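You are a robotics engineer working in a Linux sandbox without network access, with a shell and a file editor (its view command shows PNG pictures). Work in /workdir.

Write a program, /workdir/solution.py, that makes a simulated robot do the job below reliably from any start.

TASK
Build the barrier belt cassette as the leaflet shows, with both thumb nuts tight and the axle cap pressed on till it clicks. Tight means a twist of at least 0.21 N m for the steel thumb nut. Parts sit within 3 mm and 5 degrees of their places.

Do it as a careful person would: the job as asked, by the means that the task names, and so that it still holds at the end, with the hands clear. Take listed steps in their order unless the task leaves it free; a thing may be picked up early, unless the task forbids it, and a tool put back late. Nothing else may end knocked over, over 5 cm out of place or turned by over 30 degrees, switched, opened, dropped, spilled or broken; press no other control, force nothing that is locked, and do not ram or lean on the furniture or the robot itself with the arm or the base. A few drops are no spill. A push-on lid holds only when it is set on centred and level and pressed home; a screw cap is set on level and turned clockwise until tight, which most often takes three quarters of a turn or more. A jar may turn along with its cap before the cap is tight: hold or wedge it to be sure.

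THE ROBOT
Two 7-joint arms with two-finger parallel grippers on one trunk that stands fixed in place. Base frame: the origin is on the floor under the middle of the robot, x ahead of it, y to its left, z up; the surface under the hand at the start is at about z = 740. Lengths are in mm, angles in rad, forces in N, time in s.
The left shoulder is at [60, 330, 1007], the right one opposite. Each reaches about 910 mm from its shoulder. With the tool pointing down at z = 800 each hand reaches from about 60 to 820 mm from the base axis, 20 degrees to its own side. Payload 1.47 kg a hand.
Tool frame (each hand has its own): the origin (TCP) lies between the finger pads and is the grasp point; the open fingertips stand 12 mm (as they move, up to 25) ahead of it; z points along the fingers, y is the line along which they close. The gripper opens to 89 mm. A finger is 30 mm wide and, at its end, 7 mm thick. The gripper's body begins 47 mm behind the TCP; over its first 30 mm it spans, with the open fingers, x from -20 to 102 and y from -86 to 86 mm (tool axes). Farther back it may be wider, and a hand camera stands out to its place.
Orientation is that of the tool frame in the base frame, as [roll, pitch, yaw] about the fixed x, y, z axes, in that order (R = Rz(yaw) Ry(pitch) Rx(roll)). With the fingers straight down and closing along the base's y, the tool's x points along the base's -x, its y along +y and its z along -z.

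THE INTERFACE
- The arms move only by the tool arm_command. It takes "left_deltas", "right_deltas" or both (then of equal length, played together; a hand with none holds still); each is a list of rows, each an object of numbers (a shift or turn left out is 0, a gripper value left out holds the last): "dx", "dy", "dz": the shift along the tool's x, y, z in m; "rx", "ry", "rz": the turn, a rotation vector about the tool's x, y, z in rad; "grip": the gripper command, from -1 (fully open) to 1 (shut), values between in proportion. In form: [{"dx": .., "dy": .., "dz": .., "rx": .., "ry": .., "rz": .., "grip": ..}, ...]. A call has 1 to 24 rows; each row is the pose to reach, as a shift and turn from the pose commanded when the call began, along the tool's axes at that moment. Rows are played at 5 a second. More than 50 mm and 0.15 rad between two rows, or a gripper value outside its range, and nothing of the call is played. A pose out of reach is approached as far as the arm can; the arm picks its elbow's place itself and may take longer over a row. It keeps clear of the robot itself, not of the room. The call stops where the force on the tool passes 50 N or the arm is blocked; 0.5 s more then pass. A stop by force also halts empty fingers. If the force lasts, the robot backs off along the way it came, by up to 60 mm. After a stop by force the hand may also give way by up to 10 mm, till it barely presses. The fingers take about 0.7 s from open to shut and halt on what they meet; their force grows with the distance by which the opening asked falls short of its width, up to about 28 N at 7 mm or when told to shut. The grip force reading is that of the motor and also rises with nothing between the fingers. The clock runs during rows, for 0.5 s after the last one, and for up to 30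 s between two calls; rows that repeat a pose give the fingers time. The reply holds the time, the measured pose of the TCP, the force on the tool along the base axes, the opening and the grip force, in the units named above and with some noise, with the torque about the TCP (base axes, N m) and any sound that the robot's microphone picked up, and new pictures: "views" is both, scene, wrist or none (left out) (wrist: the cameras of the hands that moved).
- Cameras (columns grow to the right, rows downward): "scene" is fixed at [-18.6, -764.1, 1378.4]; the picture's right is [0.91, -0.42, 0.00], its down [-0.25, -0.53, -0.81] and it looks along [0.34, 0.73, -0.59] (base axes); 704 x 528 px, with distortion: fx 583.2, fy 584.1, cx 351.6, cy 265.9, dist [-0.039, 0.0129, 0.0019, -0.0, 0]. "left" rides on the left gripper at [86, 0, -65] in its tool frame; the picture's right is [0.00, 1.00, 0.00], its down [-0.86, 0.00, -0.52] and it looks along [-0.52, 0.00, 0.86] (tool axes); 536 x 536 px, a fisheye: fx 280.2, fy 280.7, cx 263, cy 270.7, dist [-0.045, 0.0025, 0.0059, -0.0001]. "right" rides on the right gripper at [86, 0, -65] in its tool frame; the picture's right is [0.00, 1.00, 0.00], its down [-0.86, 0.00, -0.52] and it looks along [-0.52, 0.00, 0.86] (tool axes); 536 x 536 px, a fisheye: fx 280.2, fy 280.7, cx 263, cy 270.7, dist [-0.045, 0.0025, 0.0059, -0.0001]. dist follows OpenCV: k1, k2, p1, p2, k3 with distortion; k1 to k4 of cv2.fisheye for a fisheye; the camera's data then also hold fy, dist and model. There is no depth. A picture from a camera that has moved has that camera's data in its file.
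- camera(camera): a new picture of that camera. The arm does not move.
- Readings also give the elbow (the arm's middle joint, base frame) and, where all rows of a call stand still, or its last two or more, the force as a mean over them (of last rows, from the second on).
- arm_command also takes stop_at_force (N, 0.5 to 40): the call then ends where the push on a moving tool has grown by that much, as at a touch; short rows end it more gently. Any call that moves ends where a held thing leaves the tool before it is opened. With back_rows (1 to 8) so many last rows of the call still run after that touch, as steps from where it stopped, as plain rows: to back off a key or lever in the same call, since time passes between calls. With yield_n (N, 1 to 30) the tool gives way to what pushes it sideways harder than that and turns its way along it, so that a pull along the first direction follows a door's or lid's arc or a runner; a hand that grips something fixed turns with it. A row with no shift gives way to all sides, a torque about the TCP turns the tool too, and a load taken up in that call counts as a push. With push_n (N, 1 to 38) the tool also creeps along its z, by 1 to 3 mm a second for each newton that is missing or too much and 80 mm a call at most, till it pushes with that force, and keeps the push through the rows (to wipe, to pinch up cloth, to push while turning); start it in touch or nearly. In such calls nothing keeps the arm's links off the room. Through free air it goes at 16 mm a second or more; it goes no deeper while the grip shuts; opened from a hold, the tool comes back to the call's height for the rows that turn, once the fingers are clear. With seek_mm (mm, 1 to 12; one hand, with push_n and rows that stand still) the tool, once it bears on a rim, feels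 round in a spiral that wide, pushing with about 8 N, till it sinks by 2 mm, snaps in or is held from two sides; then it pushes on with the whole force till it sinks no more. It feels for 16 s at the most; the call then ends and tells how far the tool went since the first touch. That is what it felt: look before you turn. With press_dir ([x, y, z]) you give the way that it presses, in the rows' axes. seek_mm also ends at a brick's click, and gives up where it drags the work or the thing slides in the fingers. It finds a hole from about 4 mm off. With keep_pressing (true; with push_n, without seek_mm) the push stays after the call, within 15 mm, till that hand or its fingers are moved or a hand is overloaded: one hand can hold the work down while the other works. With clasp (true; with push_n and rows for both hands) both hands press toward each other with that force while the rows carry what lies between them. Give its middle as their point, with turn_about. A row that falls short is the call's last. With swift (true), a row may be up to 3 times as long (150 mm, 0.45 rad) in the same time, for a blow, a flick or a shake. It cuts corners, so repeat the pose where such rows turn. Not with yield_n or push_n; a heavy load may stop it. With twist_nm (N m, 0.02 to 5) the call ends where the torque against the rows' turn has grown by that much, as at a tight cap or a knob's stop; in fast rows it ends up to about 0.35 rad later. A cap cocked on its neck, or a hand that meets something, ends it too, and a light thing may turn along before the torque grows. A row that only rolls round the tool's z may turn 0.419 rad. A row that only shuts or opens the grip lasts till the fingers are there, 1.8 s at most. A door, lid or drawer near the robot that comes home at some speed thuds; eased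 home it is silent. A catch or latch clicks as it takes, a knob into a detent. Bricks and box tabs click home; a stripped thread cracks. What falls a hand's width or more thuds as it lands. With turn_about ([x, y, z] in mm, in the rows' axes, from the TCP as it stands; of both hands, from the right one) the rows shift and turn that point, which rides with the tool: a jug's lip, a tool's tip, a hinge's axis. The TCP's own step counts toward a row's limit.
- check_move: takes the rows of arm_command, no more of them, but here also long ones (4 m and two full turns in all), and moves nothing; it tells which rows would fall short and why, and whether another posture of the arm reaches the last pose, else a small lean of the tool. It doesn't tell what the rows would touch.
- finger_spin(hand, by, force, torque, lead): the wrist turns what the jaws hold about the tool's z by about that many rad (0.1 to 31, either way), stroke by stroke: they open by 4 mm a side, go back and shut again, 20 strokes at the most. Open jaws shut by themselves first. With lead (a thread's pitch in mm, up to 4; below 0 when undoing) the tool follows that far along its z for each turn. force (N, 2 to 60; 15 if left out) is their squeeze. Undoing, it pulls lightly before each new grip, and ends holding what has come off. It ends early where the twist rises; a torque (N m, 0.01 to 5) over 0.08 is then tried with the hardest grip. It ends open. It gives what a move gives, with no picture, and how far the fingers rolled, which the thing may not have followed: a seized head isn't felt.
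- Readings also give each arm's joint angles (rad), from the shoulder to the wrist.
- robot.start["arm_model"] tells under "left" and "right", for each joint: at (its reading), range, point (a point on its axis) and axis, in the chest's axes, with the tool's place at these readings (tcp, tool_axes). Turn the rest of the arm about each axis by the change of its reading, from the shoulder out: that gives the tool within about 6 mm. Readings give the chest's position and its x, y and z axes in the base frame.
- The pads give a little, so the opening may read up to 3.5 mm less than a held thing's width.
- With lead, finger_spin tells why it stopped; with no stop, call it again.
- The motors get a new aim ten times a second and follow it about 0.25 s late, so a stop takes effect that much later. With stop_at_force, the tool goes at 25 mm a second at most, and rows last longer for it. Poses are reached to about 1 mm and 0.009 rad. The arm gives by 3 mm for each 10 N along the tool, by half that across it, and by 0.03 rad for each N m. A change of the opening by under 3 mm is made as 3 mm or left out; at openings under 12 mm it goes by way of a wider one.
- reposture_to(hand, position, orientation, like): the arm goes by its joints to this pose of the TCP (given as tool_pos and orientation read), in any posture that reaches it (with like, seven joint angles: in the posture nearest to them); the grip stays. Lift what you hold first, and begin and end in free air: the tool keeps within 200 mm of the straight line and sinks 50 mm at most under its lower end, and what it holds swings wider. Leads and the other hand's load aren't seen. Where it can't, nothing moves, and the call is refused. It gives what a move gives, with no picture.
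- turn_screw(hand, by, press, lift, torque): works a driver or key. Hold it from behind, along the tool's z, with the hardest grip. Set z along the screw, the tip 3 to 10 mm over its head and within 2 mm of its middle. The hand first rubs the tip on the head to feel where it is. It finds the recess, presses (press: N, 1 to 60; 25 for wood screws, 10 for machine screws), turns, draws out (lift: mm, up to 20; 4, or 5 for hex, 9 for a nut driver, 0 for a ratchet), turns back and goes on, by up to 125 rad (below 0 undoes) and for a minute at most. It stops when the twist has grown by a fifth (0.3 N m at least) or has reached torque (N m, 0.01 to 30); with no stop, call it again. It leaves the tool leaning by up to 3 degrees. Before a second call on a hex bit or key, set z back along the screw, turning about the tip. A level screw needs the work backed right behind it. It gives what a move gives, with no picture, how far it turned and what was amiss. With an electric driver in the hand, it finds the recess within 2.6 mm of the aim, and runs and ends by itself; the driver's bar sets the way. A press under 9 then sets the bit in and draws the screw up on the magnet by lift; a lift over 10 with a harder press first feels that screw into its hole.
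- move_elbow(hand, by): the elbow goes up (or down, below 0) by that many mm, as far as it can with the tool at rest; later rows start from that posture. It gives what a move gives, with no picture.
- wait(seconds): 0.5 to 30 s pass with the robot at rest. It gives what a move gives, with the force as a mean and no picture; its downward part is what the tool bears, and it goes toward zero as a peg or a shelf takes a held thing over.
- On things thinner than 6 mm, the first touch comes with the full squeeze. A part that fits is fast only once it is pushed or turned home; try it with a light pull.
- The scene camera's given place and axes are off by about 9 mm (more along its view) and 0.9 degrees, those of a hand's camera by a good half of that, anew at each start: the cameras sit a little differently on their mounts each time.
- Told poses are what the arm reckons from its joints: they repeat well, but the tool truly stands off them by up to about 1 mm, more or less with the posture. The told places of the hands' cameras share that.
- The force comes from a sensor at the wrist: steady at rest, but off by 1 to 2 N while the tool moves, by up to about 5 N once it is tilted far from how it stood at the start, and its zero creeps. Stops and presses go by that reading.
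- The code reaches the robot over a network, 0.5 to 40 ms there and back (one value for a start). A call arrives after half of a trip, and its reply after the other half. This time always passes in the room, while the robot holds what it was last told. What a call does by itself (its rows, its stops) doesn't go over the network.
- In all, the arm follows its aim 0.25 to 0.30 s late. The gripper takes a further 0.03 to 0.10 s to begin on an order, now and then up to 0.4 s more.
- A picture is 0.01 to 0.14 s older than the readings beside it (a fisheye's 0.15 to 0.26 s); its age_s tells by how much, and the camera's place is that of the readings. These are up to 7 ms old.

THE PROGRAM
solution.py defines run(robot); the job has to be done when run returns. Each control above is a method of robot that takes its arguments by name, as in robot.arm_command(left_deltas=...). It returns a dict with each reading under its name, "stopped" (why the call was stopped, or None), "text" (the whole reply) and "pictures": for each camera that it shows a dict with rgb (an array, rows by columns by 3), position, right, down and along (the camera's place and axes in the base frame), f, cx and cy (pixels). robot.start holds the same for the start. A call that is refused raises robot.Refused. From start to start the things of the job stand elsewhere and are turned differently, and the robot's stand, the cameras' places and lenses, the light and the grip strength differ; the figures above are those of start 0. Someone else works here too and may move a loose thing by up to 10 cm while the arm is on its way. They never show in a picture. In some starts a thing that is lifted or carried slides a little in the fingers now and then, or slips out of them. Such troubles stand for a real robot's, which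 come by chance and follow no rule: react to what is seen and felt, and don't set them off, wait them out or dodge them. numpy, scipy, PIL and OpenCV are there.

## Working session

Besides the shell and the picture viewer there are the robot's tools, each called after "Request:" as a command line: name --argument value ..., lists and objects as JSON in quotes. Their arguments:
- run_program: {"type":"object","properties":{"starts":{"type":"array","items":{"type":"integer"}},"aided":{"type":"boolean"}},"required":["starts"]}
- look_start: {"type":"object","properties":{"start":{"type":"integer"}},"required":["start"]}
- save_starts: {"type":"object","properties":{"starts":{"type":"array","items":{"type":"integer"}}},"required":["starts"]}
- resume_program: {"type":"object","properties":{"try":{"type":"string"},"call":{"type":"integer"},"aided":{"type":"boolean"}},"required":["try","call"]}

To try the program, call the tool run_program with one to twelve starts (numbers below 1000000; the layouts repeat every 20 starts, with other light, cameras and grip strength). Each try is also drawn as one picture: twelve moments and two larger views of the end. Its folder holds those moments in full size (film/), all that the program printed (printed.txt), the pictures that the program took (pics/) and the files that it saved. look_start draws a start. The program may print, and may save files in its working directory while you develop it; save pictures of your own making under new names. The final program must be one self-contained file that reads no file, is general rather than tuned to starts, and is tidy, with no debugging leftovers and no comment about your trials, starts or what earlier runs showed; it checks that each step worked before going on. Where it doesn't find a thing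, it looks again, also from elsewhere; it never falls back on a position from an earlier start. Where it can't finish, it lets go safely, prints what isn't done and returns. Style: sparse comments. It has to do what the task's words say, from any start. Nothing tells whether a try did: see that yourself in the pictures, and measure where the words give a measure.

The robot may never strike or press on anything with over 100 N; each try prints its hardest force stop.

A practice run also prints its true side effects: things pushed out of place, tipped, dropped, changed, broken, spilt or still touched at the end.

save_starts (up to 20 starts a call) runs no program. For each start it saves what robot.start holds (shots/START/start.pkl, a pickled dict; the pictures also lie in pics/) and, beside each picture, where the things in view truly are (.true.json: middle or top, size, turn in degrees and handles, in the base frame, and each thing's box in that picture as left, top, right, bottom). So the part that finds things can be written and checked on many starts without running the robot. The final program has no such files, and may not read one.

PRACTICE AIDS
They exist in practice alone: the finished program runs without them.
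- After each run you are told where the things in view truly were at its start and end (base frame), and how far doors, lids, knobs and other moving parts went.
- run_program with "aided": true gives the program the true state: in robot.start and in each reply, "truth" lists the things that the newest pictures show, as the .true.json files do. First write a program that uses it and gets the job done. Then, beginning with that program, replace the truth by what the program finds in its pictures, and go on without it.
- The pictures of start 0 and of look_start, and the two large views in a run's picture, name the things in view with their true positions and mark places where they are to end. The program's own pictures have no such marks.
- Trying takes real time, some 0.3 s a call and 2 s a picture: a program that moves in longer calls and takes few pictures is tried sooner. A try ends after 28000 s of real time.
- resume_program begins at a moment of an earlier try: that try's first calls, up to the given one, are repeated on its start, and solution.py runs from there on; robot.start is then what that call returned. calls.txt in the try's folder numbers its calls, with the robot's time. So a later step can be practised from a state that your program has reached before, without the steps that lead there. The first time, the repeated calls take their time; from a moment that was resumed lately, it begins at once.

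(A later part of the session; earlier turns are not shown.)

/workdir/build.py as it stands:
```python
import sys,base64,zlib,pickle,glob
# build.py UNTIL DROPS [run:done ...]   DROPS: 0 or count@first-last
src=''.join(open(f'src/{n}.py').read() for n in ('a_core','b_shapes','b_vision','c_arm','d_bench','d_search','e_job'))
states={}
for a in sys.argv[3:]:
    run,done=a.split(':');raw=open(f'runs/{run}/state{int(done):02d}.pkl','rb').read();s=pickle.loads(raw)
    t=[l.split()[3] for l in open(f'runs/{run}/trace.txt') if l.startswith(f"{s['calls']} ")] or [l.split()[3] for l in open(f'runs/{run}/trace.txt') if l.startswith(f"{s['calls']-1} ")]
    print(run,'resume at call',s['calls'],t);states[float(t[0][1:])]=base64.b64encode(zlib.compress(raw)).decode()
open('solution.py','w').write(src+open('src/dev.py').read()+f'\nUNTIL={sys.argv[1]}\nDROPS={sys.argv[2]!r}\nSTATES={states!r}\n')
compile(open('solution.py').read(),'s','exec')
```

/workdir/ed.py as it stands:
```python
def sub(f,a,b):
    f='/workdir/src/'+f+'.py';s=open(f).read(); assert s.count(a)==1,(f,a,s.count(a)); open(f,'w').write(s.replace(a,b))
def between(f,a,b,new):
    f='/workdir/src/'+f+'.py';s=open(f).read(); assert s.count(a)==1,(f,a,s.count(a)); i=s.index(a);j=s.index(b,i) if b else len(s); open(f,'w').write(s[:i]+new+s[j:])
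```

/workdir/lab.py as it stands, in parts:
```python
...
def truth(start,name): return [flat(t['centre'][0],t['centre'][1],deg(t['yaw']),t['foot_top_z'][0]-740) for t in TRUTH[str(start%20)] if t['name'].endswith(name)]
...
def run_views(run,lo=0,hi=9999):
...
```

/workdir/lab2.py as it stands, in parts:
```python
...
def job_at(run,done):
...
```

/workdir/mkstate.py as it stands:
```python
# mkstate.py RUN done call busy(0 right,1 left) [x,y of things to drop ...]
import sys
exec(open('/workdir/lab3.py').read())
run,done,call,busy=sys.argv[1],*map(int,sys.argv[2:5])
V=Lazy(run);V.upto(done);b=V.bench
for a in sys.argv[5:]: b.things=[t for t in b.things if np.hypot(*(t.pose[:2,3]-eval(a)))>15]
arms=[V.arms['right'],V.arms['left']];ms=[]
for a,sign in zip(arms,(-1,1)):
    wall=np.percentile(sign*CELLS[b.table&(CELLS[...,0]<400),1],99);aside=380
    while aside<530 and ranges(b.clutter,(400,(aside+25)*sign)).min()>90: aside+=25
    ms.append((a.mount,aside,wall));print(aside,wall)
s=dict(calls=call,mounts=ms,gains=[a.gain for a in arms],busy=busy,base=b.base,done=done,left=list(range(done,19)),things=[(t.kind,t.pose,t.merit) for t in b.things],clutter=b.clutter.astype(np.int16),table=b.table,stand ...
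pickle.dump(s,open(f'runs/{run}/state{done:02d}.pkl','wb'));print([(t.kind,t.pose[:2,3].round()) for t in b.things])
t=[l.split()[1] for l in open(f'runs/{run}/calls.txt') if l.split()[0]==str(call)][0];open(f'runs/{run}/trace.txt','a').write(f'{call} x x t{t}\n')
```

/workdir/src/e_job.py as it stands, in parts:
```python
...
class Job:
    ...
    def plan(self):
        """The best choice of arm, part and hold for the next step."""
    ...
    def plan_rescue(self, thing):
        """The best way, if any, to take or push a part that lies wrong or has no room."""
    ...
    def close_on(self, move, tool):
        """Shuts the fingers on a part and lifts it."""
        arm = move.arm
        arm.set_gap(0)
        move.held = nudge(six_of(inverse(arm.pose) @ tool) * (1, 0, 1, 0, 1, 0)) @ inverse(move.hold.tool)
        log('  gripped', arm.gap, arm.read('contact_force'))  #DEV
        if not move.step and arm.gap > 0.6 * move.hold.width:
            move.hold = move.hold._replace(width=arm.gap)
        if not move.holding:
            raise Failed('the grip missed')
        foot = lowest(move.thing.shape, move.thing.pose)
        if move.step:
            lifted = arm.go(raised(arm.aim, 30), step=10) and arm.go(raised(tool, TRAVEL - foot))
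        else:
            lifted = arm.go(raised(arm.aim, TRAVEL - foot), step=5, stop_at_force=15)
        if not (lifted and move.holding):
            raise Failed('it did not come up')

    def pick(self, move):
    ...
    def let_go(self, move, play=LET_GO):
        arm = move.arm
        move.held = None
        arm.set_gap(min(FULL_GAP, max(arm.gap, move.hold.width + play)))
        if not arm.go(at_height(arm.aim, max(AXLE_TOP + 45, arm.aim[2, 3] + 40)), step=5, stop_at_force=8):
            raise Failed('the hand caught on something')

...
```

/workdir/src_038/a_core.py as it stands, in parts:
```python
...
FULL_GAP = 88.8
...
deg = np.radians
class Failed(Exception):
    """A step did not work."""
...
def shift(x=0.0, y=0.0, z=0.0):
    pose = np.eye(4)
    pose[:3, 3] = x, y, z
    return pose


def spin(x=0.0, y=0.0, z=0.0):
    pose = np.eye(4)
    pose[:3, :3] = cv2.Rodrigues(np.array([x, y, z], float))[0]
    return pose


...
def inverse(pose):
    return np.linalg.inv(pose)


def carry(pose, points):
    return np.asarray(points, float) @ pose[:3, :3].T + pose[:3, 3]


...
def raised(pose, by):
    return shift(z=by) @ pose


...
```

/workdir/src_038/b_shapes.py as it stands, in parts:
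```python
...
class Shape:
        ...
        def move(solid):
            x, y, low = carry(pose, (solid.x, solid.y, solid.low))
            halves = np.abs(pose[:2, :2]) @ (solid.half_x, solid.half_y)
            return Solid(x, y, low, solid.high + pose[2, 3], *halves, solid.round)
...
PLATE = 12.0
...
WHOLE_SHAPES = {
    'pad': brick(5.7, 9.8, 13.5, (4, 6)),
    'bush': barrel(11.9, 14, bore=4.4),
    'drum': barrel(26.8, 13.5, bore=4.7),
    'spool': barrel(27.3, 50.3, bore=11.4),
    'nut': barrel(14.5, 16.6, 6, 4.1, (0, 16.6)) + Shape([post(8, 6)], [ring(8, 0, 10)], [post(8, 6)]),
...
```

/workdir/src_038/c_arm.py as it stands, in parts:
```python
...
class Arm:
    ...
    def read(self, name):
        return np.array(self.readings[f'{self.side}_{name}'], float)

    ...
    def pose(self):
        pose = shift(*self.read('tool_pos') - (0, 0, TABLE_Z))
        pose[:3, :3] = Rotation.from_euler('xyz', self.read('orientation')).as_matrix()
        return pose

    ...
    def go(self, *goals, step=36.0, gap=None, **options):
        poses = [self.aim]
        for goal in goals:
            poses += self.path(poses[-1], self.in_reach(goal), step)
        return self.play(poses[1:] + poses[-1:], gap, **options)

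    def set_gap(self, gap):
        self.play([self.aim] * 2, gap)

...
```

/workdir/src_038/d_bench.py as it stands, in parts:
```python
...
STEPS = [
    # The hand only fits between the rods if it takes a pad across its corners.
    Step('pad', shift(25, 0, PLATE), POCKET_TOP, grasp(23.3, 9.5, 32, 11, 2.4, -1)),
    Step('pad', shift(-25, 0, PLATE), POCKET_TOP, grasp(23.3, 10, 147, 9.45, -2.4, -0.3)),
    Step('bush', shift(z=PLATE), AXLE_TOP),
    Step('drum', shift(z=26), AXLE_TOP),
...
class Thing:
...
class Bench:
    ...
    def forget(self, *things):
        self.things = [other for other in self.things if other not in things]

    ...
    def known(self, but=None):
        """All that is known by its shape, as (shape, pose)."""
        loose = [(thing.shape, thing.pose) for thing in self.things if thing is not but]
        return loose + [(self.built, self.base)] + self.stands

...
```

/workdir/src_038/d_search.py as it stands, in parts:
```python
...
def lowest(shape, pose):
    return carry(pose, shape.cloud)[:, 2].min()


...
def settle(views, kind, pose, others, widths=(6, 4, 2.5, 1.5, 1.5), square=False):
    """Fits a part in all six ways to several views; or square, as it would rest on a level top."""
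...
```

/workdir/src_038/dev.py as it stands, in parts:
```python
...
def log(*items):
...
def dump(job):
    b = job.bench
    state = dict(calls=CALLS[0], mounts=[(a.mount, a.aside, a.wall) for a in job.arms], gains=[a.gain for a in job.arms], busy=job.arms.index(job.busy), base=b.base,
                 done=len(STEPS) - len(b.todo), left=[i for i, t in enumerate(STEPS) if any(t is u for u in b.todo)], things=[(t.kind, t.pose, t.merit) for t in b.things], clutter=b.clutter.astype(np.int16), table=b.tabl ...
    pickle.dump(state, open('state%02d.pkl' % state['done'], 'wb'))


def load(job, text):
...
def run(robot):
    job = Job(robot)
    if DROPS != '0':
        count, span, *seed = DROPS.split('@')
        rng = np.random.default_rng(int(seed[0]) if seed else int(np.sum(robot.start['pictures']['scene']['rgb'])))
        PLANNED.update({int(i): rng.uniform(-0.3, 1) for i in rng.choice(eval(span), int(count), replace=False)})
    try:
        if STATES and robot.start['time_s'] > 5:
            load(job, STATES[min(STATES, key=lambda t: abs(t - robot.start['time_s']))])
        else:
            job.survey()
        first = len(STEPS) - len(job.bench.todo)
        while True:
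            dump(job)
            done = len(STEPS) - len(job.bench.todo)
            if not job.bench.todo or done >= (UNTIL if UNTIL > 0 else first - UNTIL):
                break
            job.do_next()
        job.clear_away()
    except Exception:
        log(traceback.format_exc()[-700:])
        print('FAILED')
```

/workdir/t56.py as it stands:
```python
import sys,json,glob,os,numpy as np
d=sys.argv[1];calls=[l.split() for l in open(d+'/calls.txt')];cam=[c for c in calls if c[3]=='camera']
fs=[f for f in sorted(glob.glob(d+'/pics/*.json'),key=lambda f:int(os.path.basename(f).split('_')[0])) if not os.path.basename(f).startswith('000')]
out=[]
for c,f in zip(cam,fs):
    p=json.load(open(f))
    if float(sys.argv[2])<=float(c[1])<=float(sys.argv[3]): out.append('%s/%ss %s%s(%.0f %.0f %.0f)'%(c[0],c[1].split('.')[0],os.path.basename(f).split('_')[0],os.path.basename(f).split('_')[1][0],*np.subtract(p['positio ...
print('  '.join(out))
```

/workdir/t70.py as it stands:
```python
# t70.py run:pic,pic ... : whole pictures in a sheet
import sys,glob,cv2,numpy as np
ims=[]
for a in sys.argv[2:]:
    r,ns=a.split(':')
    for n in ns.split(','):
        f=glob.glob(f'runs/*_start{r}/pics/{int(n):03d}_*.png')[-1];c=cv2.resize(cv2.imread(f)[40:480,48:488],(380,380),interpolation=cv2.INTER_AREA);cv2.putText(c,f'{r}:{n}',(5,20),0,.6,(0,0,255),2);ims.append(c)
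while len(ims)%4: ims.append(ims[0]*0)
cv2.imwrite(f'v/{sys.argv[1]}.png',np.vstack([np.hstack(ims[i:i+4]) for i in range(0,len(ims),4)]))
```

```bash
cd /workdir && python3 - <<'E'
import glob,re,numpy as np
out=[]
for f in glob.glob('runs/0[1-4]*/log.txt'):
    kind=None;L=[l for l in open(f) if 'true' not in l and '    >' not in l]
    for i,l in enumerate(L):
        m=re.match(r'\[(\d+)\] (\d+) (\w+) ',l)
        if m: kind=m[3]
        m=re.match(r'\[(\d+)\]   seated \((.*)\) (\S+) (\S+)',l)
        if m and kind=='panel' and any('lowered' in x for x in L[i-3:i]): out.append((float(m[3]),float(m[4]),m[2],f[5:-8],m[1]))
out.sort();print(len(out));[print(o) for o in out[:12]];print(np.percentile([o[0] for o in out],(10,25,50,90)))
E
```

```text
124
(0.0, 0.0, '-0.0 0.0 0.0 @-0.0', '025_start15', '729')
(0.0, 0.0, '-0.0 0.0 0.0 @-0.0', '025_start15', '784')
(0.05, 0.5, '0.0 -0.0 0.0 @-0.1', '025_start19', '1465')
(0.33, 0.0, '0.7 0.6 1.5 @2.0', '025_start15', '656')
(0.4, 1.0, '-0.1 -0.0 1.0 @-0.2', '019_start24', '408')
(0.41, 0.04, '0.5 -0.0 -0.7 @-0.0', '025_start15', '656')
(0.41, 1.0, '-0.1 -0.4 0.8 @0.6', '022_start9', '479')
(0.43, 1.0, '0.0 0.6 0.4 @0.3', '038_start213', '462')
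(0.43, 1.0, '0.1 0.2 1.2 @0.2', '029_start53', '459')
(0.45, 1.0, '0.0 -1.3 -0.6 @-0.2', '040_start303', '708')
(0.46, 1.0, '0.1 0.7 0.3 @-0.2', '022_start14', '468')
(0.46, 1.0, '0.8 -0.1 0.7 @-0.4', '038_start213', '500')
[0.486  0.5775 0.7    0.847 ]
```

```bash
cd /workdir && python3 - <<'E'
from ed import sub
sub('d_search', '''def search(views, kind, centre, reach, others, table, hints=()):''', '''def wedged(views, pose, others):
    """A panel that seems upright at a pose, if it is in truth jammed in its slot with one corner up."""
    shape = WHOLE_SHAPES['panel']
    top = shift(z=shape.height)
    starts = [pose @ top @ spin(y=lean) @ inverse(top) for lean in (-0.2, 0, 0.2)]
    finds = [settle(views, 'panel', raised(start, PLATE - lowest(shape, start)), others) for start in starts]
    best = max(finds, key=lambda thing: thing.merit)
    return best if best.merit > 0.61 and best.pose[2, 2] < np.cos(deg(4)) else None


def search(views, kind, centre, reach, others, table, hints=()):''')
sub('d_search', '''        return Thing(kind, agreed[0], 1)
''', '''        return kind == 'panel' and wedged(views, agreed[0], others) or Thing(kind, agreed[0], 1)
''')
sub('e_job', 'entry - (0.8 if shallow else 3.5)', 'entry - (2 if shallow else 3.5)')
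sub('e_job', '''            if 'torque asked' in reply['text']:
                return
''', '''            if 'torque asked' in reply['text']:
                return
            if arm.gap < move.hold.width / 2:
                raise Failed('it has fallen off the stud')
''')
E
python3 mkstate.py 039_start306 17 523 1; python3 build.py -3 0 039_start303:12 039_start306:17
```

```text
530 630.0
455 540.0
[('cap', array([ 561., -339.])), ('nut', array([235., 348.])), ('nut', array([334., 334.]))]
039_start303 resume at call 439 ['t777.7']
039_start306 resume at call 523 ['t1044.0']
```

Request:
resume_program --try "039_start303" --call 439 --aided true

```text
start 303: the program ran to its end; ended at 917 s after 86 calls; force stops 0; side effects: none; picture: runs/042_start303/film.png
truly, at the start (base frame, mm): cassette base middle [548.0, 37.0, 809.0], turned -170.0 degrees; nylon bush middle [422.0, -40.0, 747.0], turned -140.0 degrees; nylon bush middle [389.0, 38.0, 747.0], turned -169.0 degrees; spring drum middle [400.0, -194.0, 747.0], turned -57.0 degrees; red belt spool middle [671.0, -239.0, 765.0], turned -174.0 degrees; brake pad middle [380.0, -320.0, 747.0], turned -146.0 degrees; brake pad middle [482.0, -63.0, 747.0], turned -2.0 degrees; corner pillar middle [369.0, 215.0, 799.0], turned -88.0 degrees; corner pillar middle [371.0, 160.0, 799.0], turned -88.0 degrees; corner pillar middle [428.0, 217.0, 799.0], turned -88.0 degrees; corner pillar middle [431.0, 162.0, 799.0], turned -88.0 degrees; belt roller middle [373.0, 105.0, 796.0], turned -88.0 degrees; belt roller middle [433.0, 108.0, 796.0], turned -88.0 degrees; wall panel middle [555.0, -200.0, 798.0], turned 0.0 degrees; wall panel middle [555.0, -250.0, 798.0], turned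 0.0 degrees; wall panel middle [555.0, -300.0, 798.0], turned 0.0 degrees
truly, at the end (base frame, mm): cassette base middle [548.0, 37.0, 809.0], turned -170.0 degrees; nylon bush middle [548.0, 37.0, 837.0], turned -10.0 degrees; spring drum middle [548.0, 37.0, 773.0], turned 56.0 degrees; red belt spool middle [548.0, 37.0, 805.0], turned -28.0 degrees; brake pad middle [573.0, 41.0, 759.0], turned 10.0 degrees; brake pad middle [523.0, 32.0, 759.0], turned 10.0 degrees; corner pillar middle [508.0, -21.0, 799.0], turned 90.0 degrees; corner pillar middle [605.0, -3.0, 799.0], turned -33.0 degrees; corner pillar middle [492.0, 76.0, 799.0], turned -32.0 degrees; corner pillar middle [588.0, 93.0, 799.0], turned 57.0 degrees; belt roller middle [529.0, 85.0, 796.0], turned 58.0 degrees; belt roller middle [550.0, 89.0, 796.0], turned 82.0 degrees; wall panel middle [496.0, 28.0, 798.0], turned -80.0 degrees; wall panel middle [557.0, -15.0, 798.0], turned 10.0 degrees; wall panel middle [600.0, 46.0, 798.0], turned -80.0 degrees; cassette lid middle [625.0, 270.0, 750.0], turned 99.0 degrees
```

Request:
resume_program --try "039_start306" --call 523 --aided true

```text
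start 306: the program ran to its end; ended at 1393 s after 104 calls; force stops 0; side effects: none; picture: runs/043_start306/film.png
truly, at the start (base frame, mm): cassette base middle [302.0, -49.0, 809.0], turned 173.0 degrees; nylon bush middle [518.0, 26.0, 747.0], turned 48.0 degrees; nylon bush middle [607.0, -410.0, 747.0], turned 102.0 degrees; spring drum middle [357.0, -288.0, 747.0], turned -10.0 degrees; red belt spool middle [541.0, -149.0, 765.0], turned 8.0 degrees; brake pad middle [414.0, -86.0, 747.0], turned -106.0 degrees; brake pad middle [422.0, -177.0, 747.0], turned -157.0 degrees; corner pillar middle [261.0, 240.0, 799.0], turned -101.0 degrees; corner pillar middle [250.0, 186.0, 799.0], turned -101.0 degrees; corner pillar middle [320.0, 228.0, 799.0], turned -101.0 degrees; corner pillar middle [309.0, 174.0, 799.0], turned -101.0 degrees; belt roller middle [240.0, 132.0, 796.0], turned -101.0 degrees; belt roller middle [299.0, 120.0, 796.0], turned -101.0 degrees; wall panel middle [455.0, -300.0, 798.0], turned 0.0 degrees; wall panel middle [455.0, -350.0, 798.0], turned 0.0 degrees; wall panel middle [455.0, -400.0, 798.0], turned 0.0 degrees
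truly, at the end (base frame, mm): cassette base middle [302.0, -49.0, 809.0], turned 173.0 degrees; red belt spool middle [302.0, -49.0, 805.0], turned 136.0 degrees; corner pillar middle [345.0, -104.0, 799.0], turned -92.0 degrees; corner pillar middle [260.0, 6.0, 799.0], turned -4.0 degrees; corner pillar middle [357.0, -6.0, 799.0], turned 28.0 degrees; corner pillar middle [248.0, -92.0, 799.0], turned -48.0 degrees; belt roller middle [320.0, 1.0, 796.0], turned -48.0 degrees; belt roller middle [298.0, 3.0, 796.0], turned 27.0 degrees; wall panel middle [295.0, -102.0, 798.0], turned -7.0 degrees; wall panel middle [355.0, -55.0, 798.0], turned 83.0 degrees; wall panel middle [250.0, -42.0, 798.0], turned 83.0 degrees; cassette lid middle [302.0, -49.0, 855.0], turned 83.0 degrees; steel thumb nut middle [344.0, -104.0, 859.0], turned -26.0 degrees; steel thumb nut middle [259.0, 6.0, 859.0], turned -90.0 degrees; axle cap middle [302.0, -49.0, 874.0], turned -48.0 degrees; panel stand middle [455.0, -350.0, 753.0], turned -90.0 degrees
```

```bash
cd /workdir && cp final_v2.py solution.py; ./lg 042_start303 170 | grep -v "true\|  base\|room"; ./lg 043_start306 170 | grep -v "true"
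```

```text
== runs/042_start303
[439] 12 panel [-52.3   0. ] right (554.4 -299.8 12.0 @-179.8) 777.70
[445]   follow (554.5 -300.7 12.0 @178.1) 0.57 1.00
[448]   follow (554.6 -299.8 12.1 @-179.9) 0.86 1.00
[450]   gripped 4.00 [ 0.5 -1.  -0.1]
[455]   held [ 0.69  0.32 -0.32  0.01 -0.14  0.03] [0.88]
[460]   enter 0 0 True 16.86 [ 0.92 -0.65  0.31] [0.16 0.06 0.  ]
[462]   lowered 12.65 10.00 [ 1.11  0.08 -3.9 ]
[466]   seated (0.2 0.6 -0.0 @0.0) 0.64 1.00
[466] 13 panel [ 0.  52.3] right (554.6 -249.0 12.0 @-178.3) 822.40
[471]   follow (554.9 -249.6 12.0 @-179.3) 0.63 1.00
[474]   follow (554.8 -249.8 12.0 @179.9) 0.81 1.00
[476]   gripped 4.00 [ 0.6 -1.  -0.2]
[481]   held [ 0.35  0.09  0.27  0.04 -0.01  0.05] [0.88]
[486]   enter 0 0 False 21.91 [0.38 1.29 0.6 ] [ 0.12  0.06 -0.01]
[488]   enter 0.64 0.64 False 22.71 [0.   1.12 0.3 ] [0.14 0.09 0.  ]
[490]   enter -0.64 0.64 True 16.91 [0.56 0.91 0.3 ] [0.15 0.06 0.01]
[492]   lowered 11.51 10.00 [ 1.6  1.9 -2.2]
[496]   seated (0.2 0.8 0.9 @-0.2) 0.77 1.00
[496] 14 panel [52.3  0. ] right (554.7 -199.6 12.0 @-179.8) 869.30
[501]   follow (554.9 -199.7 12.0 @-179.9) 0.84 1.00
[504]   follow (554.7 -199.6 12.0 @-180.0) 0.81 1.00
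[506]   gripped 4.00 [ 0.6 -1.  -0.1]
[511]   held [ 0.93  0.15 -0.39  0.04 -0.14  0.05] [0.92]
[516]   enter 0 0 True 16.56 [ 1.09 -0.41  0.41] [0.16 0.08 0.01]
[518]   lowered 12.56 10.00 [ 2.41  0.84 -3.18]
[522]   seated (-0.1 -0.9 1.0 @1.2) 0.53 1.00
== runs/043_start306
[523]   room 45.55
[523] 17 nut [-49.  49.] left (333.6 333.8 0.0 @75.0) 1044.00
[528]   follow (333.6 333.8 0.0 @75.0) 0.00 0.00
[528]   TROUBLE it is no longer there (334.0 333.3 210.5 @74.9) 39.60 [0.6 0.1 0.3]
[532]   room 50.00
[532]   rescue left 100.62 (237.1 347.8 30.1 @-180.0) tilt -15.00 width 29.02 rest [0. 0. 1.] push None room 46.33
[532] 17 nut None left (234.9 347.8 0.0 @120.0) 1055.10
[541]   gripped 29.50 [0.6 0.4 0.7]
[543]   set down (480.0 380.0 0.0 @120.0) (481.8 380.0 30.5 @-180.0)
[548]   touched -0.20 [ 0.21 -0.4  -0.78]
[568]   found nut [480.35 379.94   8.3 ] up [-0.  0.  1.] 0.86 [ 0.79  0.91  1.    1.    4.    1.   -1.2   1.  ]
[568]   room 50.00
[568] 17 nut [-49.  49.] left (480.3 379.9 0.0 @-86.3) 1130.10
[572]   follow (480.6 380.5 0.0 @-86.3) 1.00 1.00
[575]   follow (480.6 380.2 0.1 @-86.3) 1.00 0.80
[577]   gripped 30.10 [ 0.4 -0.1  0.3]
[582]   held [-1.   -0.51 -0.04 -0.02 -0.19 -0.  ] [1.]
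[582]   base (300.9 -47.4 -0.2 @172.8) 0.77 (300.6 -47.6 -0.2 @172.7)
[586]   enter 0 0 True 122.27 [0.1 0.2 0.2] [-0.01  0.06  0.02]
[586]   lowered 122.27 109.50 [0.1 0.2 0.2]
[587]     > finger_spin fingers rolled: 20.769 strokes: 7
[587]   spun (-50.2 50.7 118.7 @115.0) 44.80
[588]     > finger_spin fingers rolled: 15.708 strokes: 6
[588]   spun (-50.2 51.0 116.5 @114.3) 44.50
[589]     > finger_spin fingers rolled: 6.72 strokes: 5 stopped: the twist at the wrist rose to the torque asked for
[589]   spun (-50.9 49.6 115.5 @-94.6) 44.50
[593]   base (301.1 -49.0 0.4 @173.1) 0.66 (300.9 -49.0 0.3 @173.0)
[593]   seated (0.2 0.2 0.5 @-0.0) 1.00 1.00
[593]   room 29.02
[593] 18 cap [0. 0.] right (561.3 -339.3 0.0 @60.0) 1335.80
[599]   follow (561.3 -339.1 -0.0 @60.0) 0.97 1.00
[602]   follow (561.5 -339.1 -0.1 @60.0) 0.77 0.89
[604]   gripped 21.60 [ 0.7 -0.6  0.1]
[610]   held [-0.62  0.08  0.    0.    0.01 -0.  ] [0.54]
[610]   base (301.8 -49.1 -0.0 @172.8) 0.75 (301.5 -49.2 -0.1 @172.8)
[614]   enter 0 0 True 133.72 [-0.35  0.52  0.3 ] [-0.02  0.09 -0.03]
[614]   lowered 133.72 123.50 [-0.35  0.52  0.3 ]
[618]   touch (301.9 -48.2 168.6 @-127.0)
[619]     > arm_command heard: snap
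[619]   pressed (302.0 -48.1 167.0 @-127.0) [-11.4 -14.5  38.9]
[620]   off (301.5 -48.8 198.2 @-127.1) [ 0.4 -0.5 -0.2]
[624]   base (302.1 -48.3 -0.5 @172.8) 0.84 (301.8 -48.6 -0.6 @172.8)
[624]   seated (-0.1 0.0 0.3 @-0.0) 0.93 1.00
```

```bash
cd /workdir && head -3 runs/040_start303/calls.txt; sed -n '1,20p' runs/040_start303/trace.txt | cut -c1-100 | tail -7; tail -1 runs/040_start303/calls.txt; sed -n 130,144p runs/039_start304/calls.txt | tr '\n' ';'; echo; sed -n 223,236p runs/039_start304/calls.txt | tr '\n' ';'; python3 t70.py sheet 304:147,155,170,174,177,180,248,251,254,257,272,275
```

```text
1 3.4 s reposture_to
2 6.9 s reposture_to
3 9.4 s reposture_to
453 right arm_command t798.0 [ 553.9 -299.4  254.3] gap 0.0 F [ 0.5 -1.1 -0.2] T [0.18 0.08 0.  ] [ 
454 right camera t798.0 [ 553.9 -299.4  254.3] gap 0.0 F [ 0.5 -1.1 -0.2] T [0.18 0.08 0.  ] [ 0.06 
455 right arm_command t799.1 [ 553.9 -299.4  254.3] gap 12.0 F [ 0.6 -1.1 -0.2] T [ 0.17  0.08 -0.01
456 right arm_command t801.5 [ 553.3 -299.8  294.1] gap 12.0 F [ 0.6 -1.  -0.3] T [ 0.17  0.09 -0.01
457 right arm_command t803.0 [ 553.3 -299.8  294. ] gap 88.7 F [ 0.7 -0.9 -0.2] T [ 0.16  0.1  -0.01
458 right reposture_to t806.1 [ 537.6 -274.8  225.1] gap 88.7 F [ 0.7 -0.9  0. ] T [0.15 0.1  0.01] 
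459 right arm_command t807.1 [ 538.4 -275.5  225.3] gap 88.7 F [ 0.6 -1.   0. ] T [0.16 0.09 0.  ] [
711 1205.2 s reposture_to
130 212.0 s camera;131 213.2 s arm_command;132 214.1 s arm_command;133 215.1 s arm_command;134 216.2 s arm_command;135 217.2 s arm_command;136 218.2 s arm_command;137 223.5 s arm_command;138 225.0 s arm_command;139 226.4 s arm_command;140 227.7 s arm_command;141 233.4 s reposture_to;142 234.3 s arm_command;143 235.1 s arm_command;144 235.1 s camera;
223 377.7 s camera;224 398.7 s reposture_to;225 401.0 s reposture_to;226 402.3 s arm_command;227 404.0 s arm_command;228 412.0 s arm_command;229 412.9 s arm_command;230 417.6 s arm_command;231 419.0 s arm_command;232 420.3 s arm_command;233 421.5 s reposture_to;234 422.5 s arm_command;235 423.2 s arm_command;236 423.2 s camera;
```

View /workdir/v/sheet.png

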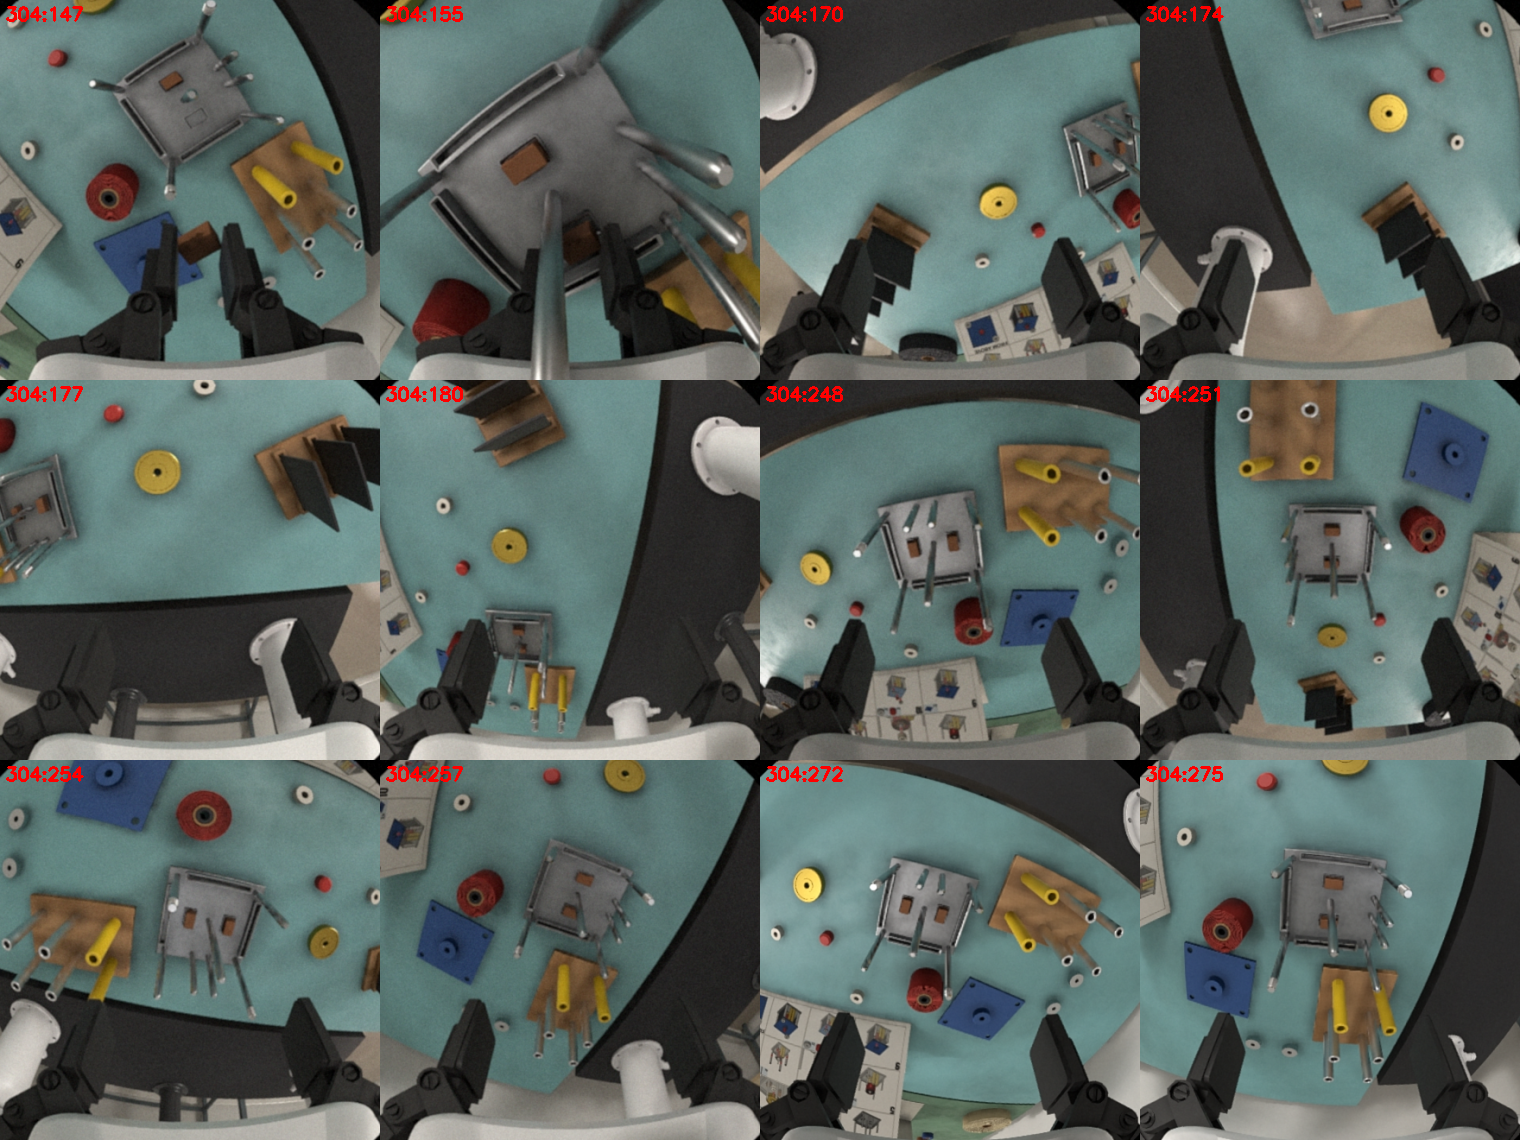

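```bash
cd /workdir && for r in 304:99 304:130 305:74 305:104 307:74 308:74; do s=${r%:*}; n=${r#*:}; awk -v n=$n '$1>=n && $1<=n+12 {if (p) printf "%s %.1f%s  ", $1, $2-p, substr($4,1,1); p=$2} END {print ""}' runs/039_start$s/calls.txt; done; grep -l "caught" runs/0[2-4]*/log.txt; grep -h -B4 "caught" runs/03*/log.txt | cut -c1-170 | head -40
```

```text
100 1.2a  101 0.9a  102 1.0a  103 1.1a  104 5.3a  105 1.6a  106 0.7a  107 0.0c  108 1.0a  109 1.8r  110 0.9a  111 0.7a  
131 1.2a  132 0.9a  133 1.0a  134 1.1a  135 1.0a  136 1.0a  137 5.3a  138 1.5a  139 1.4a  140 1.3a  141 5.7r  142 0.9a  
75 1.3a  76 1.0a  77 1.0a  78 1.2a  79 5.3a  80 1.6a  81 0.8a  82 0.0c  83 1.1a  84 2.1r  85 1.0a  86 0.8a  
105 1.2a  106 1.0a  107 1.0a  108 1.2a  109 5.4a  110 1.6a  111 0.7a  112 0.1c  113 1.5a  114 1.7r  115 1.2a  116 0.7a  
75 1.2a  76 0.9a  77 1.0a  78 1.1a  79 5.4a  80 1.5a  81 0.8a  82 0.0c  83 1.0a  84 3.1r  85 1.1a  86 0.8a  
75 0.9a  76 0.9a  77 1.1a  78 5.4a  79 1.5a  80 0.7a  81 0.0c  82 1.4a  83 3.1r  84 2.2r  85 1.3a  86 0.7a  
runs/021_start12/log.txt
runs/021_start18/log.txt
runs/021_start2/log.txt
runs/022_start21/log.txt
runs/022_start3/log.txt
runs/025_start1/log.txt
runs/025_start12/log.txt
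runs/025_start13/log.txt
runs/025_start15/log.txt
runs/025_start5/log.txt
runs/036_start106/log.txt
runs/038_start114/log.txt
[563]   TROUBLE the way to it is blocked (233.2 346.7 67.8 @119.8) 39.20 [ 0.4 -0.1  0.7]
[564]     > arm_command the left forearm leant on something, up to 38 N hardest press of base, trunk or arm so far: 43 N
[566]     > arm_command the left forearm leant on something, up to 21 N hardest press of base, trunk or arm so far: 43 N
[567]     > arm_command the left forearm leant on something, up to 55 N hardest press of base, trunk or arm so far: 54 N stopped in row 3 (left hand): the arm was blocked
[567]   back off the hand caught on something (230.7 348.4 71.9 @120.0) 39.20
--
[600]   TROUBLE the way to it is blocked (232.9 346.9 68.9 @-151.9) 39.20 [0.4 0.3 0.7]
[601]     > arm_command the left forearm leant on something, up to 42 N hardest press of base, trunk or arm so far: 60 N
[603]     > arm_command the left forearm leant on something, up to 27 N hardest press of base, trunk or arm so far: 60 N
[604]     > arm_command the left forearm leant on something, up to 60 N hardest press of base, trunk or arm so far: 60 N stopped in row 4 (left hand): the arm was blocked
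[604]   back off the hand caught on something (230.1 348.8 77.1 @-151.5) 39.20
--
[68]   base (322.7 -74.6 0.1 @-171.2) 0.76 (322.7 -74.6 0.1 @-171.2)
[69]     true brake pad [349.0, -72.0, 899.0] [891.0, 906.0] yaw -170.00 tilt 2
[75]   seat [-0.18  0.04 -0.15 -0.18 -0.06  0.02] [0.73]
[77]   tap 0 0 2.40 13.40 0.25 F [ 1.06 -1.67 -4.54]
[79]   TROUBLE the hand caught on something (349.5 -73.3 53.2 @-25.5) 29.70 [ 1.1 -1.7  0.1]
[83]   back off the hand caught on something (348.6 -73.4 55.5 @-25.5) 29.70
```

```bash
cd /workdir && cat > solution.py <<'E'
def run(robot):
    print(robot.start['time_s'], [l for l in robot.start['text'].split('\n') if l.startswith(('right_tool', 'right_fin', 'right_con', 'stop', 'heard', 'the '))])
E
python3 t56.py runs/039_start304 170 215
```

```text
107/172s 129r(323 75 262)  112/177s 134r(144 -163 288)  115/185s 138r(143 -164 131)  123/200s 147r(360 43 278)  130/212s 155r(321 3 132)
```

Request:
resume_program --try "039_start304" --call 135

```text
start 304: the program ran to its end; ended at 217 s after 0 calls; force stops 0; side effects: bc base is still touched; picture: runs/044_start304/film.png
truly, at the start (base frame, mm): cassette base middle [356.0, 41.0, 809.0], turned -88.0 degrees; nylon bush middle [471.0, -202.0, 747.0], turned 53.0 degrees; nylon bush middle [551.0, -28.0, 747.0], turned -161.0 degrees; spring drum middle [368.0, -141.0, 747.0], turned -120.0 degrees; red belt spool middle [477.0, 82.0, 765.0], turned 171.0 degrees; brake pad middle [261.0, -138.0, 747.0], turned 16.0 degrees; brake pad middle [212.0, -85.0, 747.0], turned -170.0 degrees; corner pillar middle [260.0, 267.0, 799.0], turned -88.0 degrees; corner pillar middle [261.0, 212.0, 799.0], turned -88.0 degrees; corner pillar middle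 [320.0, 269.0, 799.0], turned -88.0 degrees; corner pillar middle [321.0, 214.0, 799.0], turned -88.0 degrees; belt roller middle [263.0, 157.0, 796.0], turned -88.0 degrees; belt roller middle [323.0, 159.0, 796.0], turned -88.0 degrees; wall panel middle [353.0, -300.0, 798.0], turned 29.0 degrees; wall panel middle [377.0, -344.0, 798.0], turned 29.0 degrees; wall panel middle [401.0, -387.0, 798.0], turned 29.0 degrees
truly, at the end (base frame, mm): cassette base middle [354.0, 41.0, 809.0], turned -87.0 degrees; nylon bush middle [471.0, -202.0, 747.0], turned 53.0 degrees; nylon bush middle [551.0, -28.0, 747.0], turned -161.0 degrees; spring drum middle [368.0, -141.0, 747.0], turned -120.0 degrees; red belt spool middle [477.0, 82.0, 765.0], turned 171.0 degrees; brake pad middle [353.0, 66.0, 759.0], turned 92.0 degrees; brake pad middle [355.0, 16.0, 759.0], turned 93.0 degrees; corner pillar middle [260.0, 267.0, 799.0], turned -88.0 degrees; corner pillar middle [261.0, 212.0, 799.0], turned -88.0 degrees; corner pillar middle [320.0, 269.0, 799.0], turned -88.0 degrees; corner pillar middle [321.0, 214.0, 799.0], turned -88.0 degrees; belt roller middle [263.0, 157.0, 796.0], turned -88.0 degrees; belt roller middle [323.0, 159.0, 796.0], turned -88.0 degrees; wall panel middle [353.0, -300.0, 798.0], turned 29.0 degrees; wall panel middle [377.0, -344.0, 798.0], turned 29.0 degrees; wall panel middle [401.0, -387.0, 798.0], turned 29.0 degrees
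217.2 ['right_tool_pos: [356.9, 67.7, 787.5]', 'right_contact_force: [-0.2, 0.1, 0.0]', 'right_finger_gap: 28.9', "stopped in row 3 (right hand): the force on the tool changed by as much as was asked; the commanded pose now lies on the row's line, as far along as the tool got"]
```

Request:
resume_program --try "039_start304" --call 139

```text
start 304: the program ran to its end; ended at 226 s after 0 calls; force stops 0; side effects: none; picture: runs/045_start304/film.png
truly, at the start (base frame, mm): cassette base middle [356.0, 41.0, 809.0], turned -88.0 degrees; nylon bush middle [471.0, -202.0, 747.0], turned 53.0 degrees; nylon bush middle [551.0, -28.0, 747.0], turned -161.0 degrees; spring drum middle [368.0, -141.0, 747.0], turned -120.0 degrees; red belt spool middle [477.0, 82.0, 765.0], turned 171.0 degrees; brake pad middle [261.0, -138.0, 747.0], turned 16.0 degrees; brake pad middle [212.0, -85.0, 747.0], turned -170.0 degrees; corner pillar middle [260.0, 267.0, 799.0], turned -88.0 degrees; corner pillar middle [261.0, 212.0, 799.0], turned -88.0 degrees; corner pillar middle [320.0, 269.0, 799.0], turned -88.0 degrees; corner pillar middle [321.0, 214.0, 799.0], turned -88.0 degrees; belt roller middle [263.0, 157.0, 796.0], turned -88.0 degrees; belt roller middle [323.0, 159.0, 796.0], turned -88.0 degrees; wall panel middle [353.0, -300.0, 798.0], turned 29.0 degrees; wall panel middle [377.0, -344.0, 798.0], turned 29.0 degrees; wall panel middle [401.0, -387.0, 798.0], turned 29.0 degrees
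truly, at the end (base frame, mm): cassette base middle [354.0, 41.0, 809.0], turned -87.0 degrees; nylon bush middle [471.0, -202.0, 747.0], turned 53.0 degrees; nylon bush middle [551.0, -28.0, 747.0], turned -161.0 degrees; spring drum middle [368.0, -141.0, 747.0], turned -120.0 degrees; red belt spool middle [477.0, 82.0, 765.0], turned 171.0 degrees; brake pad middle [353.0, 66.0, 759.0], turned 93.0 degrees; brake pad middle [355.0, 17.0, 759.0], turned 93.0 degrees; corner pillar middle [260.0, 267.0, 799.0], turned -88.0 degrees; corner pillar middle [261.0, 212.0, 799.0], turned -88.0 degrees; corner pillar middle [320.0, 269.0, 799.0], turned -88.0 degrees; corner pillar middle [321.0, 214.0, 799.0], turned -88.0 degrees; belt roller middle [263.0, 157.0, 796.0], turned -88.0 degrees; belt roller middle [323.0, 159.0, 796.0], turned -88.0 degrees; wall panel middle [353.0, -300.0, 798.0], turned 29.0 degrees; wall panel middle [377.0, -344.0, 798.0], turned 29.0 degrees; wall panel middle [401.0, -387.0, 798.0], turned 29.0 degrees
226.4 ['right_tool_pos: [356.3, 66.7, 1000.2]', 'right_contact_force: [-0.2, 0.0, 0.0]', 'right_finger_gap: 32.1']
```

```bash
cd /workdir && cp final_v2.py solution.py; cat runs/04[45]_start304/printed.txt
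```

```text
217.2 ['right_tool_pos: [356.9, 67.7, 787.5]', 'right_contact_force: [-0.2, 0.1, 0.0]', 'right_finger_gap: 28.9', "stopped in row 3 (right hand): the force on the tool changed by as much as was asked; the commanded pose now lies on the row's line, as far along as the tool got"]
226.4 ['right_tool_pos: [356.3, 66.7, 1000.2]', 'right_contact_force: [-0.2, 0.0, 0.0]', 'right_finger_gap: 32.1']
```

```bash
cd /workdir && python3 - <<'E'
from ed import sub
sub('e_job', '''        arm = move.arm
        move.held = None
        arm.set_gap(min(FULL_GAP, max(arm.gap, move.hold.width + play)))
''', '''        arm = move.arm
        if move.held is not None:
            move.thing.pose, move.held = arm.pose @ move.held, None
        arm.set_gap(min(FULL_GAP, max(arm.gap, move.hold.width + play)))
''')
import pickle
from lab2 import *
s=pickle.load(open('runs/040_start303/state12.pkl','rb'))
s['things']=[t for t in s['things'] if not (t[0]=='panel' and abs(t[1][1,3]+300)<10)];s['calls']=457;s['busy']=0
pickle.dump(s,open('runs/040_start303/state99.pkl','wb'))
E
python3 build.py -3 0 040_start303:99; sed -n 455,458p runs/040_start303/calls.txt
```

```text
040_start303 resume at call 457 ['t803.0']
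455 799.1 s arm_command
456 801.5 s arm_command
457 803.0 s arm_command
458 806.1 s reposture_to
```

Request:
resume_program --try "040_start303" --call 457 --aided true

```text
start 303: the program ran to its end; ended at 950 s after 94 calls; force stops 0; side effects: none; picture: runs/046_start303/film.png
truly, at the start (base frame, mm): cassette base middle [548.0, 37.0, 809.0], turned -170.0 degrees; nylon bush middle [422.0, -40.0, 747.0], turned -140.0 degrees; nylon bush middle [389.0, 38.0, 747.0], turned -169.0 degrees; spring drum middle [400.0, -194.0, 747.0], turned -57.0 degrees; red belt spool middle [671.0, -239.0, 765.0], turned -174.0 degrees; brake pad middle [380.0, -320.0, 747.0], turned -146.0 degrees; brake pad middle [482.0, -63.0, 747.0], turned -2.0 degrees; corner pillar middle [369.0, 215.0, 799.0], turned -88.0 degrees; corner pillar middle [371.0, 160.0, 799.0], turned -88.0 degrees; corner pillar middle [428.0, 217.0, 799.0], turned -88.0 degrees; corner pillar middle [431.0, 162.0, 799.0], turned -88.0 degrees; belt roller middle [373.0, 105.0, 796.0], turned -88.0 degrees; belt roller middle [433.0, 108.0, 796.0], turned -88.0 degrees; wall panel middle [555.0, -200.0, 798.0], turned 0.0 degrees; wall panel middle [555.0, -250.0, 798.0], turned 0.0 degrees; wall panel middle [555.0, -300.0, 798.0], turned 0.0 degrees
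truly, at the end (base frame, mm): cassette base middle [548.0, 37.0, 809.0], turned -170.0 degrees; nylon bush middle [548.0, 37.0, 837.0], turned -10.0 degrees; spring drum middle [548.0, 37.0, 773.0], turned 56.0 degrees; red belt spool middle [548.0, 37.0, 805.0], turned -28.0 degrees; brake pad middle [573.0, 41.0, 759.0], turned 10.0 degrees; brake pad middle [523.0, 32.0, 759.0], turned 10.0 degrees; corner pillar middle [508.0, -21.0, 799.0], turned 90.0 degrees; corner pillar middle [605.0, -3.0, 799.0], turned -33.0 degrees; corner pillar middle [492.0, 76.0, 799.0], turned -32.0 degrees; corner pillar middle [588.0, 93.0, 799.0], turned 57.0 degrees; belt roller middle [529.0, 85.0, 796.0], turned 58.0 degrees; belt roller middle [550.0, 89.0, 796.0], turned 82.0 degrees; wall panel middle [557.0, -15.0, 798.0], turned 10.0 degrees; wall panel middle [600.0, 46.0, 798.0], turned -80.0 degrees; wall panel middle [496.0, 27.0, 798.0], turned 100.0 degrees; cassette lid middle [625.0, 270.0, 750.0], turned 99.0 degrees
```

```bash
cd /workdir && cp final_v2.py solution.py; ./lg 046_start303 170 | grep -v "  base\|room" | awk '!/true/ || !s[substr($0,index($0,"tilt"))]++'
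```

```text
== runs/046_start303
[471]   found panel [ 555.55 -306.39   58.  ] up [0. 0. 1.] 1 0
[471] 12 panel [-52.3   0. ] right (554.6 -249.0 12.0 @-178.3) 820.20
[475]   follow (555.0 -250.2 12.0 @178.6) 0.75 1.00
[478]   follow (554.1 -249.6 12.1 @179.8) 0.76 1.00
[480]   gripped 4.00 [ 0.6 -1.  -0.2]
[482]     true wall panel [555.0, -250.0, 952.0] [906.0, 998.0] yaw 0.00 tilt 0
[485]   held [ 1.72  0.23 -0.95  0.04 -0.13  0.06] [0.88]
[490]   enter 0 0 True 16.83 [ 0.92 -0.65  0.5 ] [0.15 0.06 0.02]
[492]   lowered 13.03 10.00 [ 2.41  0.21 -3.29]
[496]   seated (-0.4 0.4 0.2 @0.2) 0.74 1.00
[496] 13 panel [ 0.  52.3] right (554.7 -199.6 12.0 @-179.8) 862.90
[501]   follow (554.7 -199.5 12.0 @180.0) 0.79 1.00
[504]   follow (554.4 -199.8 12.0 @-179.8) 0.80 1.00
[506]   gripped 4.00 [ 0.7 -0.8 -0.4]
[511]   held [ 0.42 -0.19  0.13  0.02 -0.    0.01] [0.83]
[516]   enter 0 0 True 16.77 [0.89 1.28 0.29] [0.15 0.07 0.  ]
[518]   lowered 11.37 10.00 [ 0.78  1.25 -1.91]
[522]   seated (0.1 0.4 -0.2 @0.2) 0.84 1.00
[522] 14 panel [52.3  0. ] right (555.5 -306.4 12.0 @179.7) 903.20
[527]   follow (555.9 -306.1 12.0 @179.7) 0.57 0.90
[530]   follow (555.5 -306.4 12.0 @179.7) 0.56 0.90
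[532]   gripped 4.00 [ 0.7 -1.4 -0.1]
[537]   held [ 0.44  0.2  -0.3   0.01  0.05  0.02] [0.8]
[542]   enter 0 0 True 16.44 [-1.02  0.63  0.31] [ 0.14  0.14 -0.01]
[544]   lowered 12.03 10.00 [-2.2  -0.88 -3.39]
[548]   seated (0.5 -0.3 -0.1 @-0.1) 0.70 1.00
```

```bash
cd /workdir && python3 - <<'E'
for l in open('/workdir/runs/046_start303/truth.txt'):
    c,t=eval(l)
    if c in (471,530): print(c,[(x['centre'],x['yaw'],x['tilt']) for x in t if 'panel' in x['name'] and 'stand' not in x['name']])
E
cat > t72.py <<'E'
from lab2 import *
job=job_at('040_start303',12);b=job.bench
allp=[t for t in b.things if t.kind=='panel']
for run,calls,y,gone in (('040',(461,464,467,470),-300,()),('040',(490,493,496,499),-250,()),('040',(577,580,583,586),-300,(-200,)),('040',(668,671,674,677),-300,(-200,-250)),('046',(462,465,468,471),-300,())):
    V=run_views(run+'_start303',calls[0],calls[-1]);vs=list(V.values());me=min(allp,key=lambda t:abs(t.pose[1,3]-y))
    keep=list(b.things);b.things=[t for t in b.things if t is not me and not (t.kind=='panel' and any(abs(t.pose[1,3]-g)<10 for g in gone))]
    t=search(vs,'panel',me.pose,120,b.known(),b.table,[me.pose])
    print(run,calls,carry(t.pose,(0,0,46)),'tilt %.1f'%np.degrees(np.arccos(t.pose[2,2])),'merit %.2f'%t.merit,t.ready)
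    if not t.ready:
        b.things.append(t);m=job.plan_rescue(t)
    b.things=keep
E
python3 t72.py
```

```text
471 [([555.0, -200.0, 798.0], 0.0, 0), ([555.0, -250.0, 798.0], 0.0, 0), ([556.0, -303.0, 798.0], 0.0, 5)]
530 [([557.0, -15.0, 798.0], 10.0, 0), ([600.0, 46.0, 798.0], -80.0, 0), ([556.0, -303.0, 798.0], 0.0, 5)]
040 (461, 464, 467, 470) [ 559.44 -299.76   65.06] tilt 13.0 merit 0.79 False
  rescue right 95.85 (551.8 -299.6 113.2 @179.2) tilt 15.00 width 3.97 rest [-0. -0.  1.] push None room 28.92
040 (490, 493, 496, 499) [ 554.5 -249.9   58. ] tilt 0.0 merit 1.00 True
040 (577, 580, 583, 586) [ 549.23 -299.57   64.04] tilt 10.7 merit 0.76 False
  rescue right 98.36 (560.6 -299.5 124.6 @-179.6) tilt -0.00 width 3.82 rest [ 0. -0.  1.] push None room 29.82
040 (668, 671, 674, 677) [ 556.45 -299.14   64.72] tilt 12.2 merit 0.80 False
  rescue right 97.70 (585.3 -298.8 111.6 @-179.3) tilt -0.00 width 4.09 rest [0. 0. 1.] push None room 50.00
046 (462, 465, 468, 471) [ 555.57 -306.38   58.  ] tilt 0.0 merit 1.00 True
```

```bash
cd /workdir && python3 - <<'E'
from ed import sub
sub('d_search', "best.pose[2, 2] < np.cos(deg(4))", "abs(best.pose[2, 0]) > np.sin(deg(4))")
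E
python3 t72.py | grep -v rescue; python3 build.py -3 0 039_start303:12 && python3 - <<'E'
s=open('/workdir/solution.py').read()
s=s.replace("""        first = len(STEPS) - len(job.bench.todo)
""","""        first = len(STEPS) - len(job.bench.todo)
        for lean in (0.2, -0.2):
            move = job.plan()
            job.pick(move)
            slot = move.thing.pose
            pose = slot @ shift(z=7.3) @ spin(y=lean)
            tool = pose @ inverse(move.held)
            move.arm.go(raised(tool, 100), raised(tool, 25))
            move.arm.go(tool, step=1.5, stop_at_force=2.5)
            job.let_go(move)
            job.bench.forget(move.thing)
            log('  DROP askew')
""")
open('/workdir/solution.py','w').write(s)
E
```

```text
040 (461, 464, 467, 470) [ 559.44 -299.76   65.06] tilt 13.0 merit 0.79 False
040 (490, 493, 496, 499) [ 554.5 -249.9   58. ] tilt 0.0 merit 1.00 True
040 (577, 580, 583, 586) [ 549.23 -299.57   64.04] tilt 10.7 merit 0.76 False
040 (668, 671, 674, 677) [ 556.45 -299.14   64.72] tilt 12.2 merit 0.80 False
046 (462, 465, 468, 471) [ 555.57 -306.38   58.  ] tilt 0.0 merit 1.00 True
039_start303 resume at call 439 ['t777.7']
```

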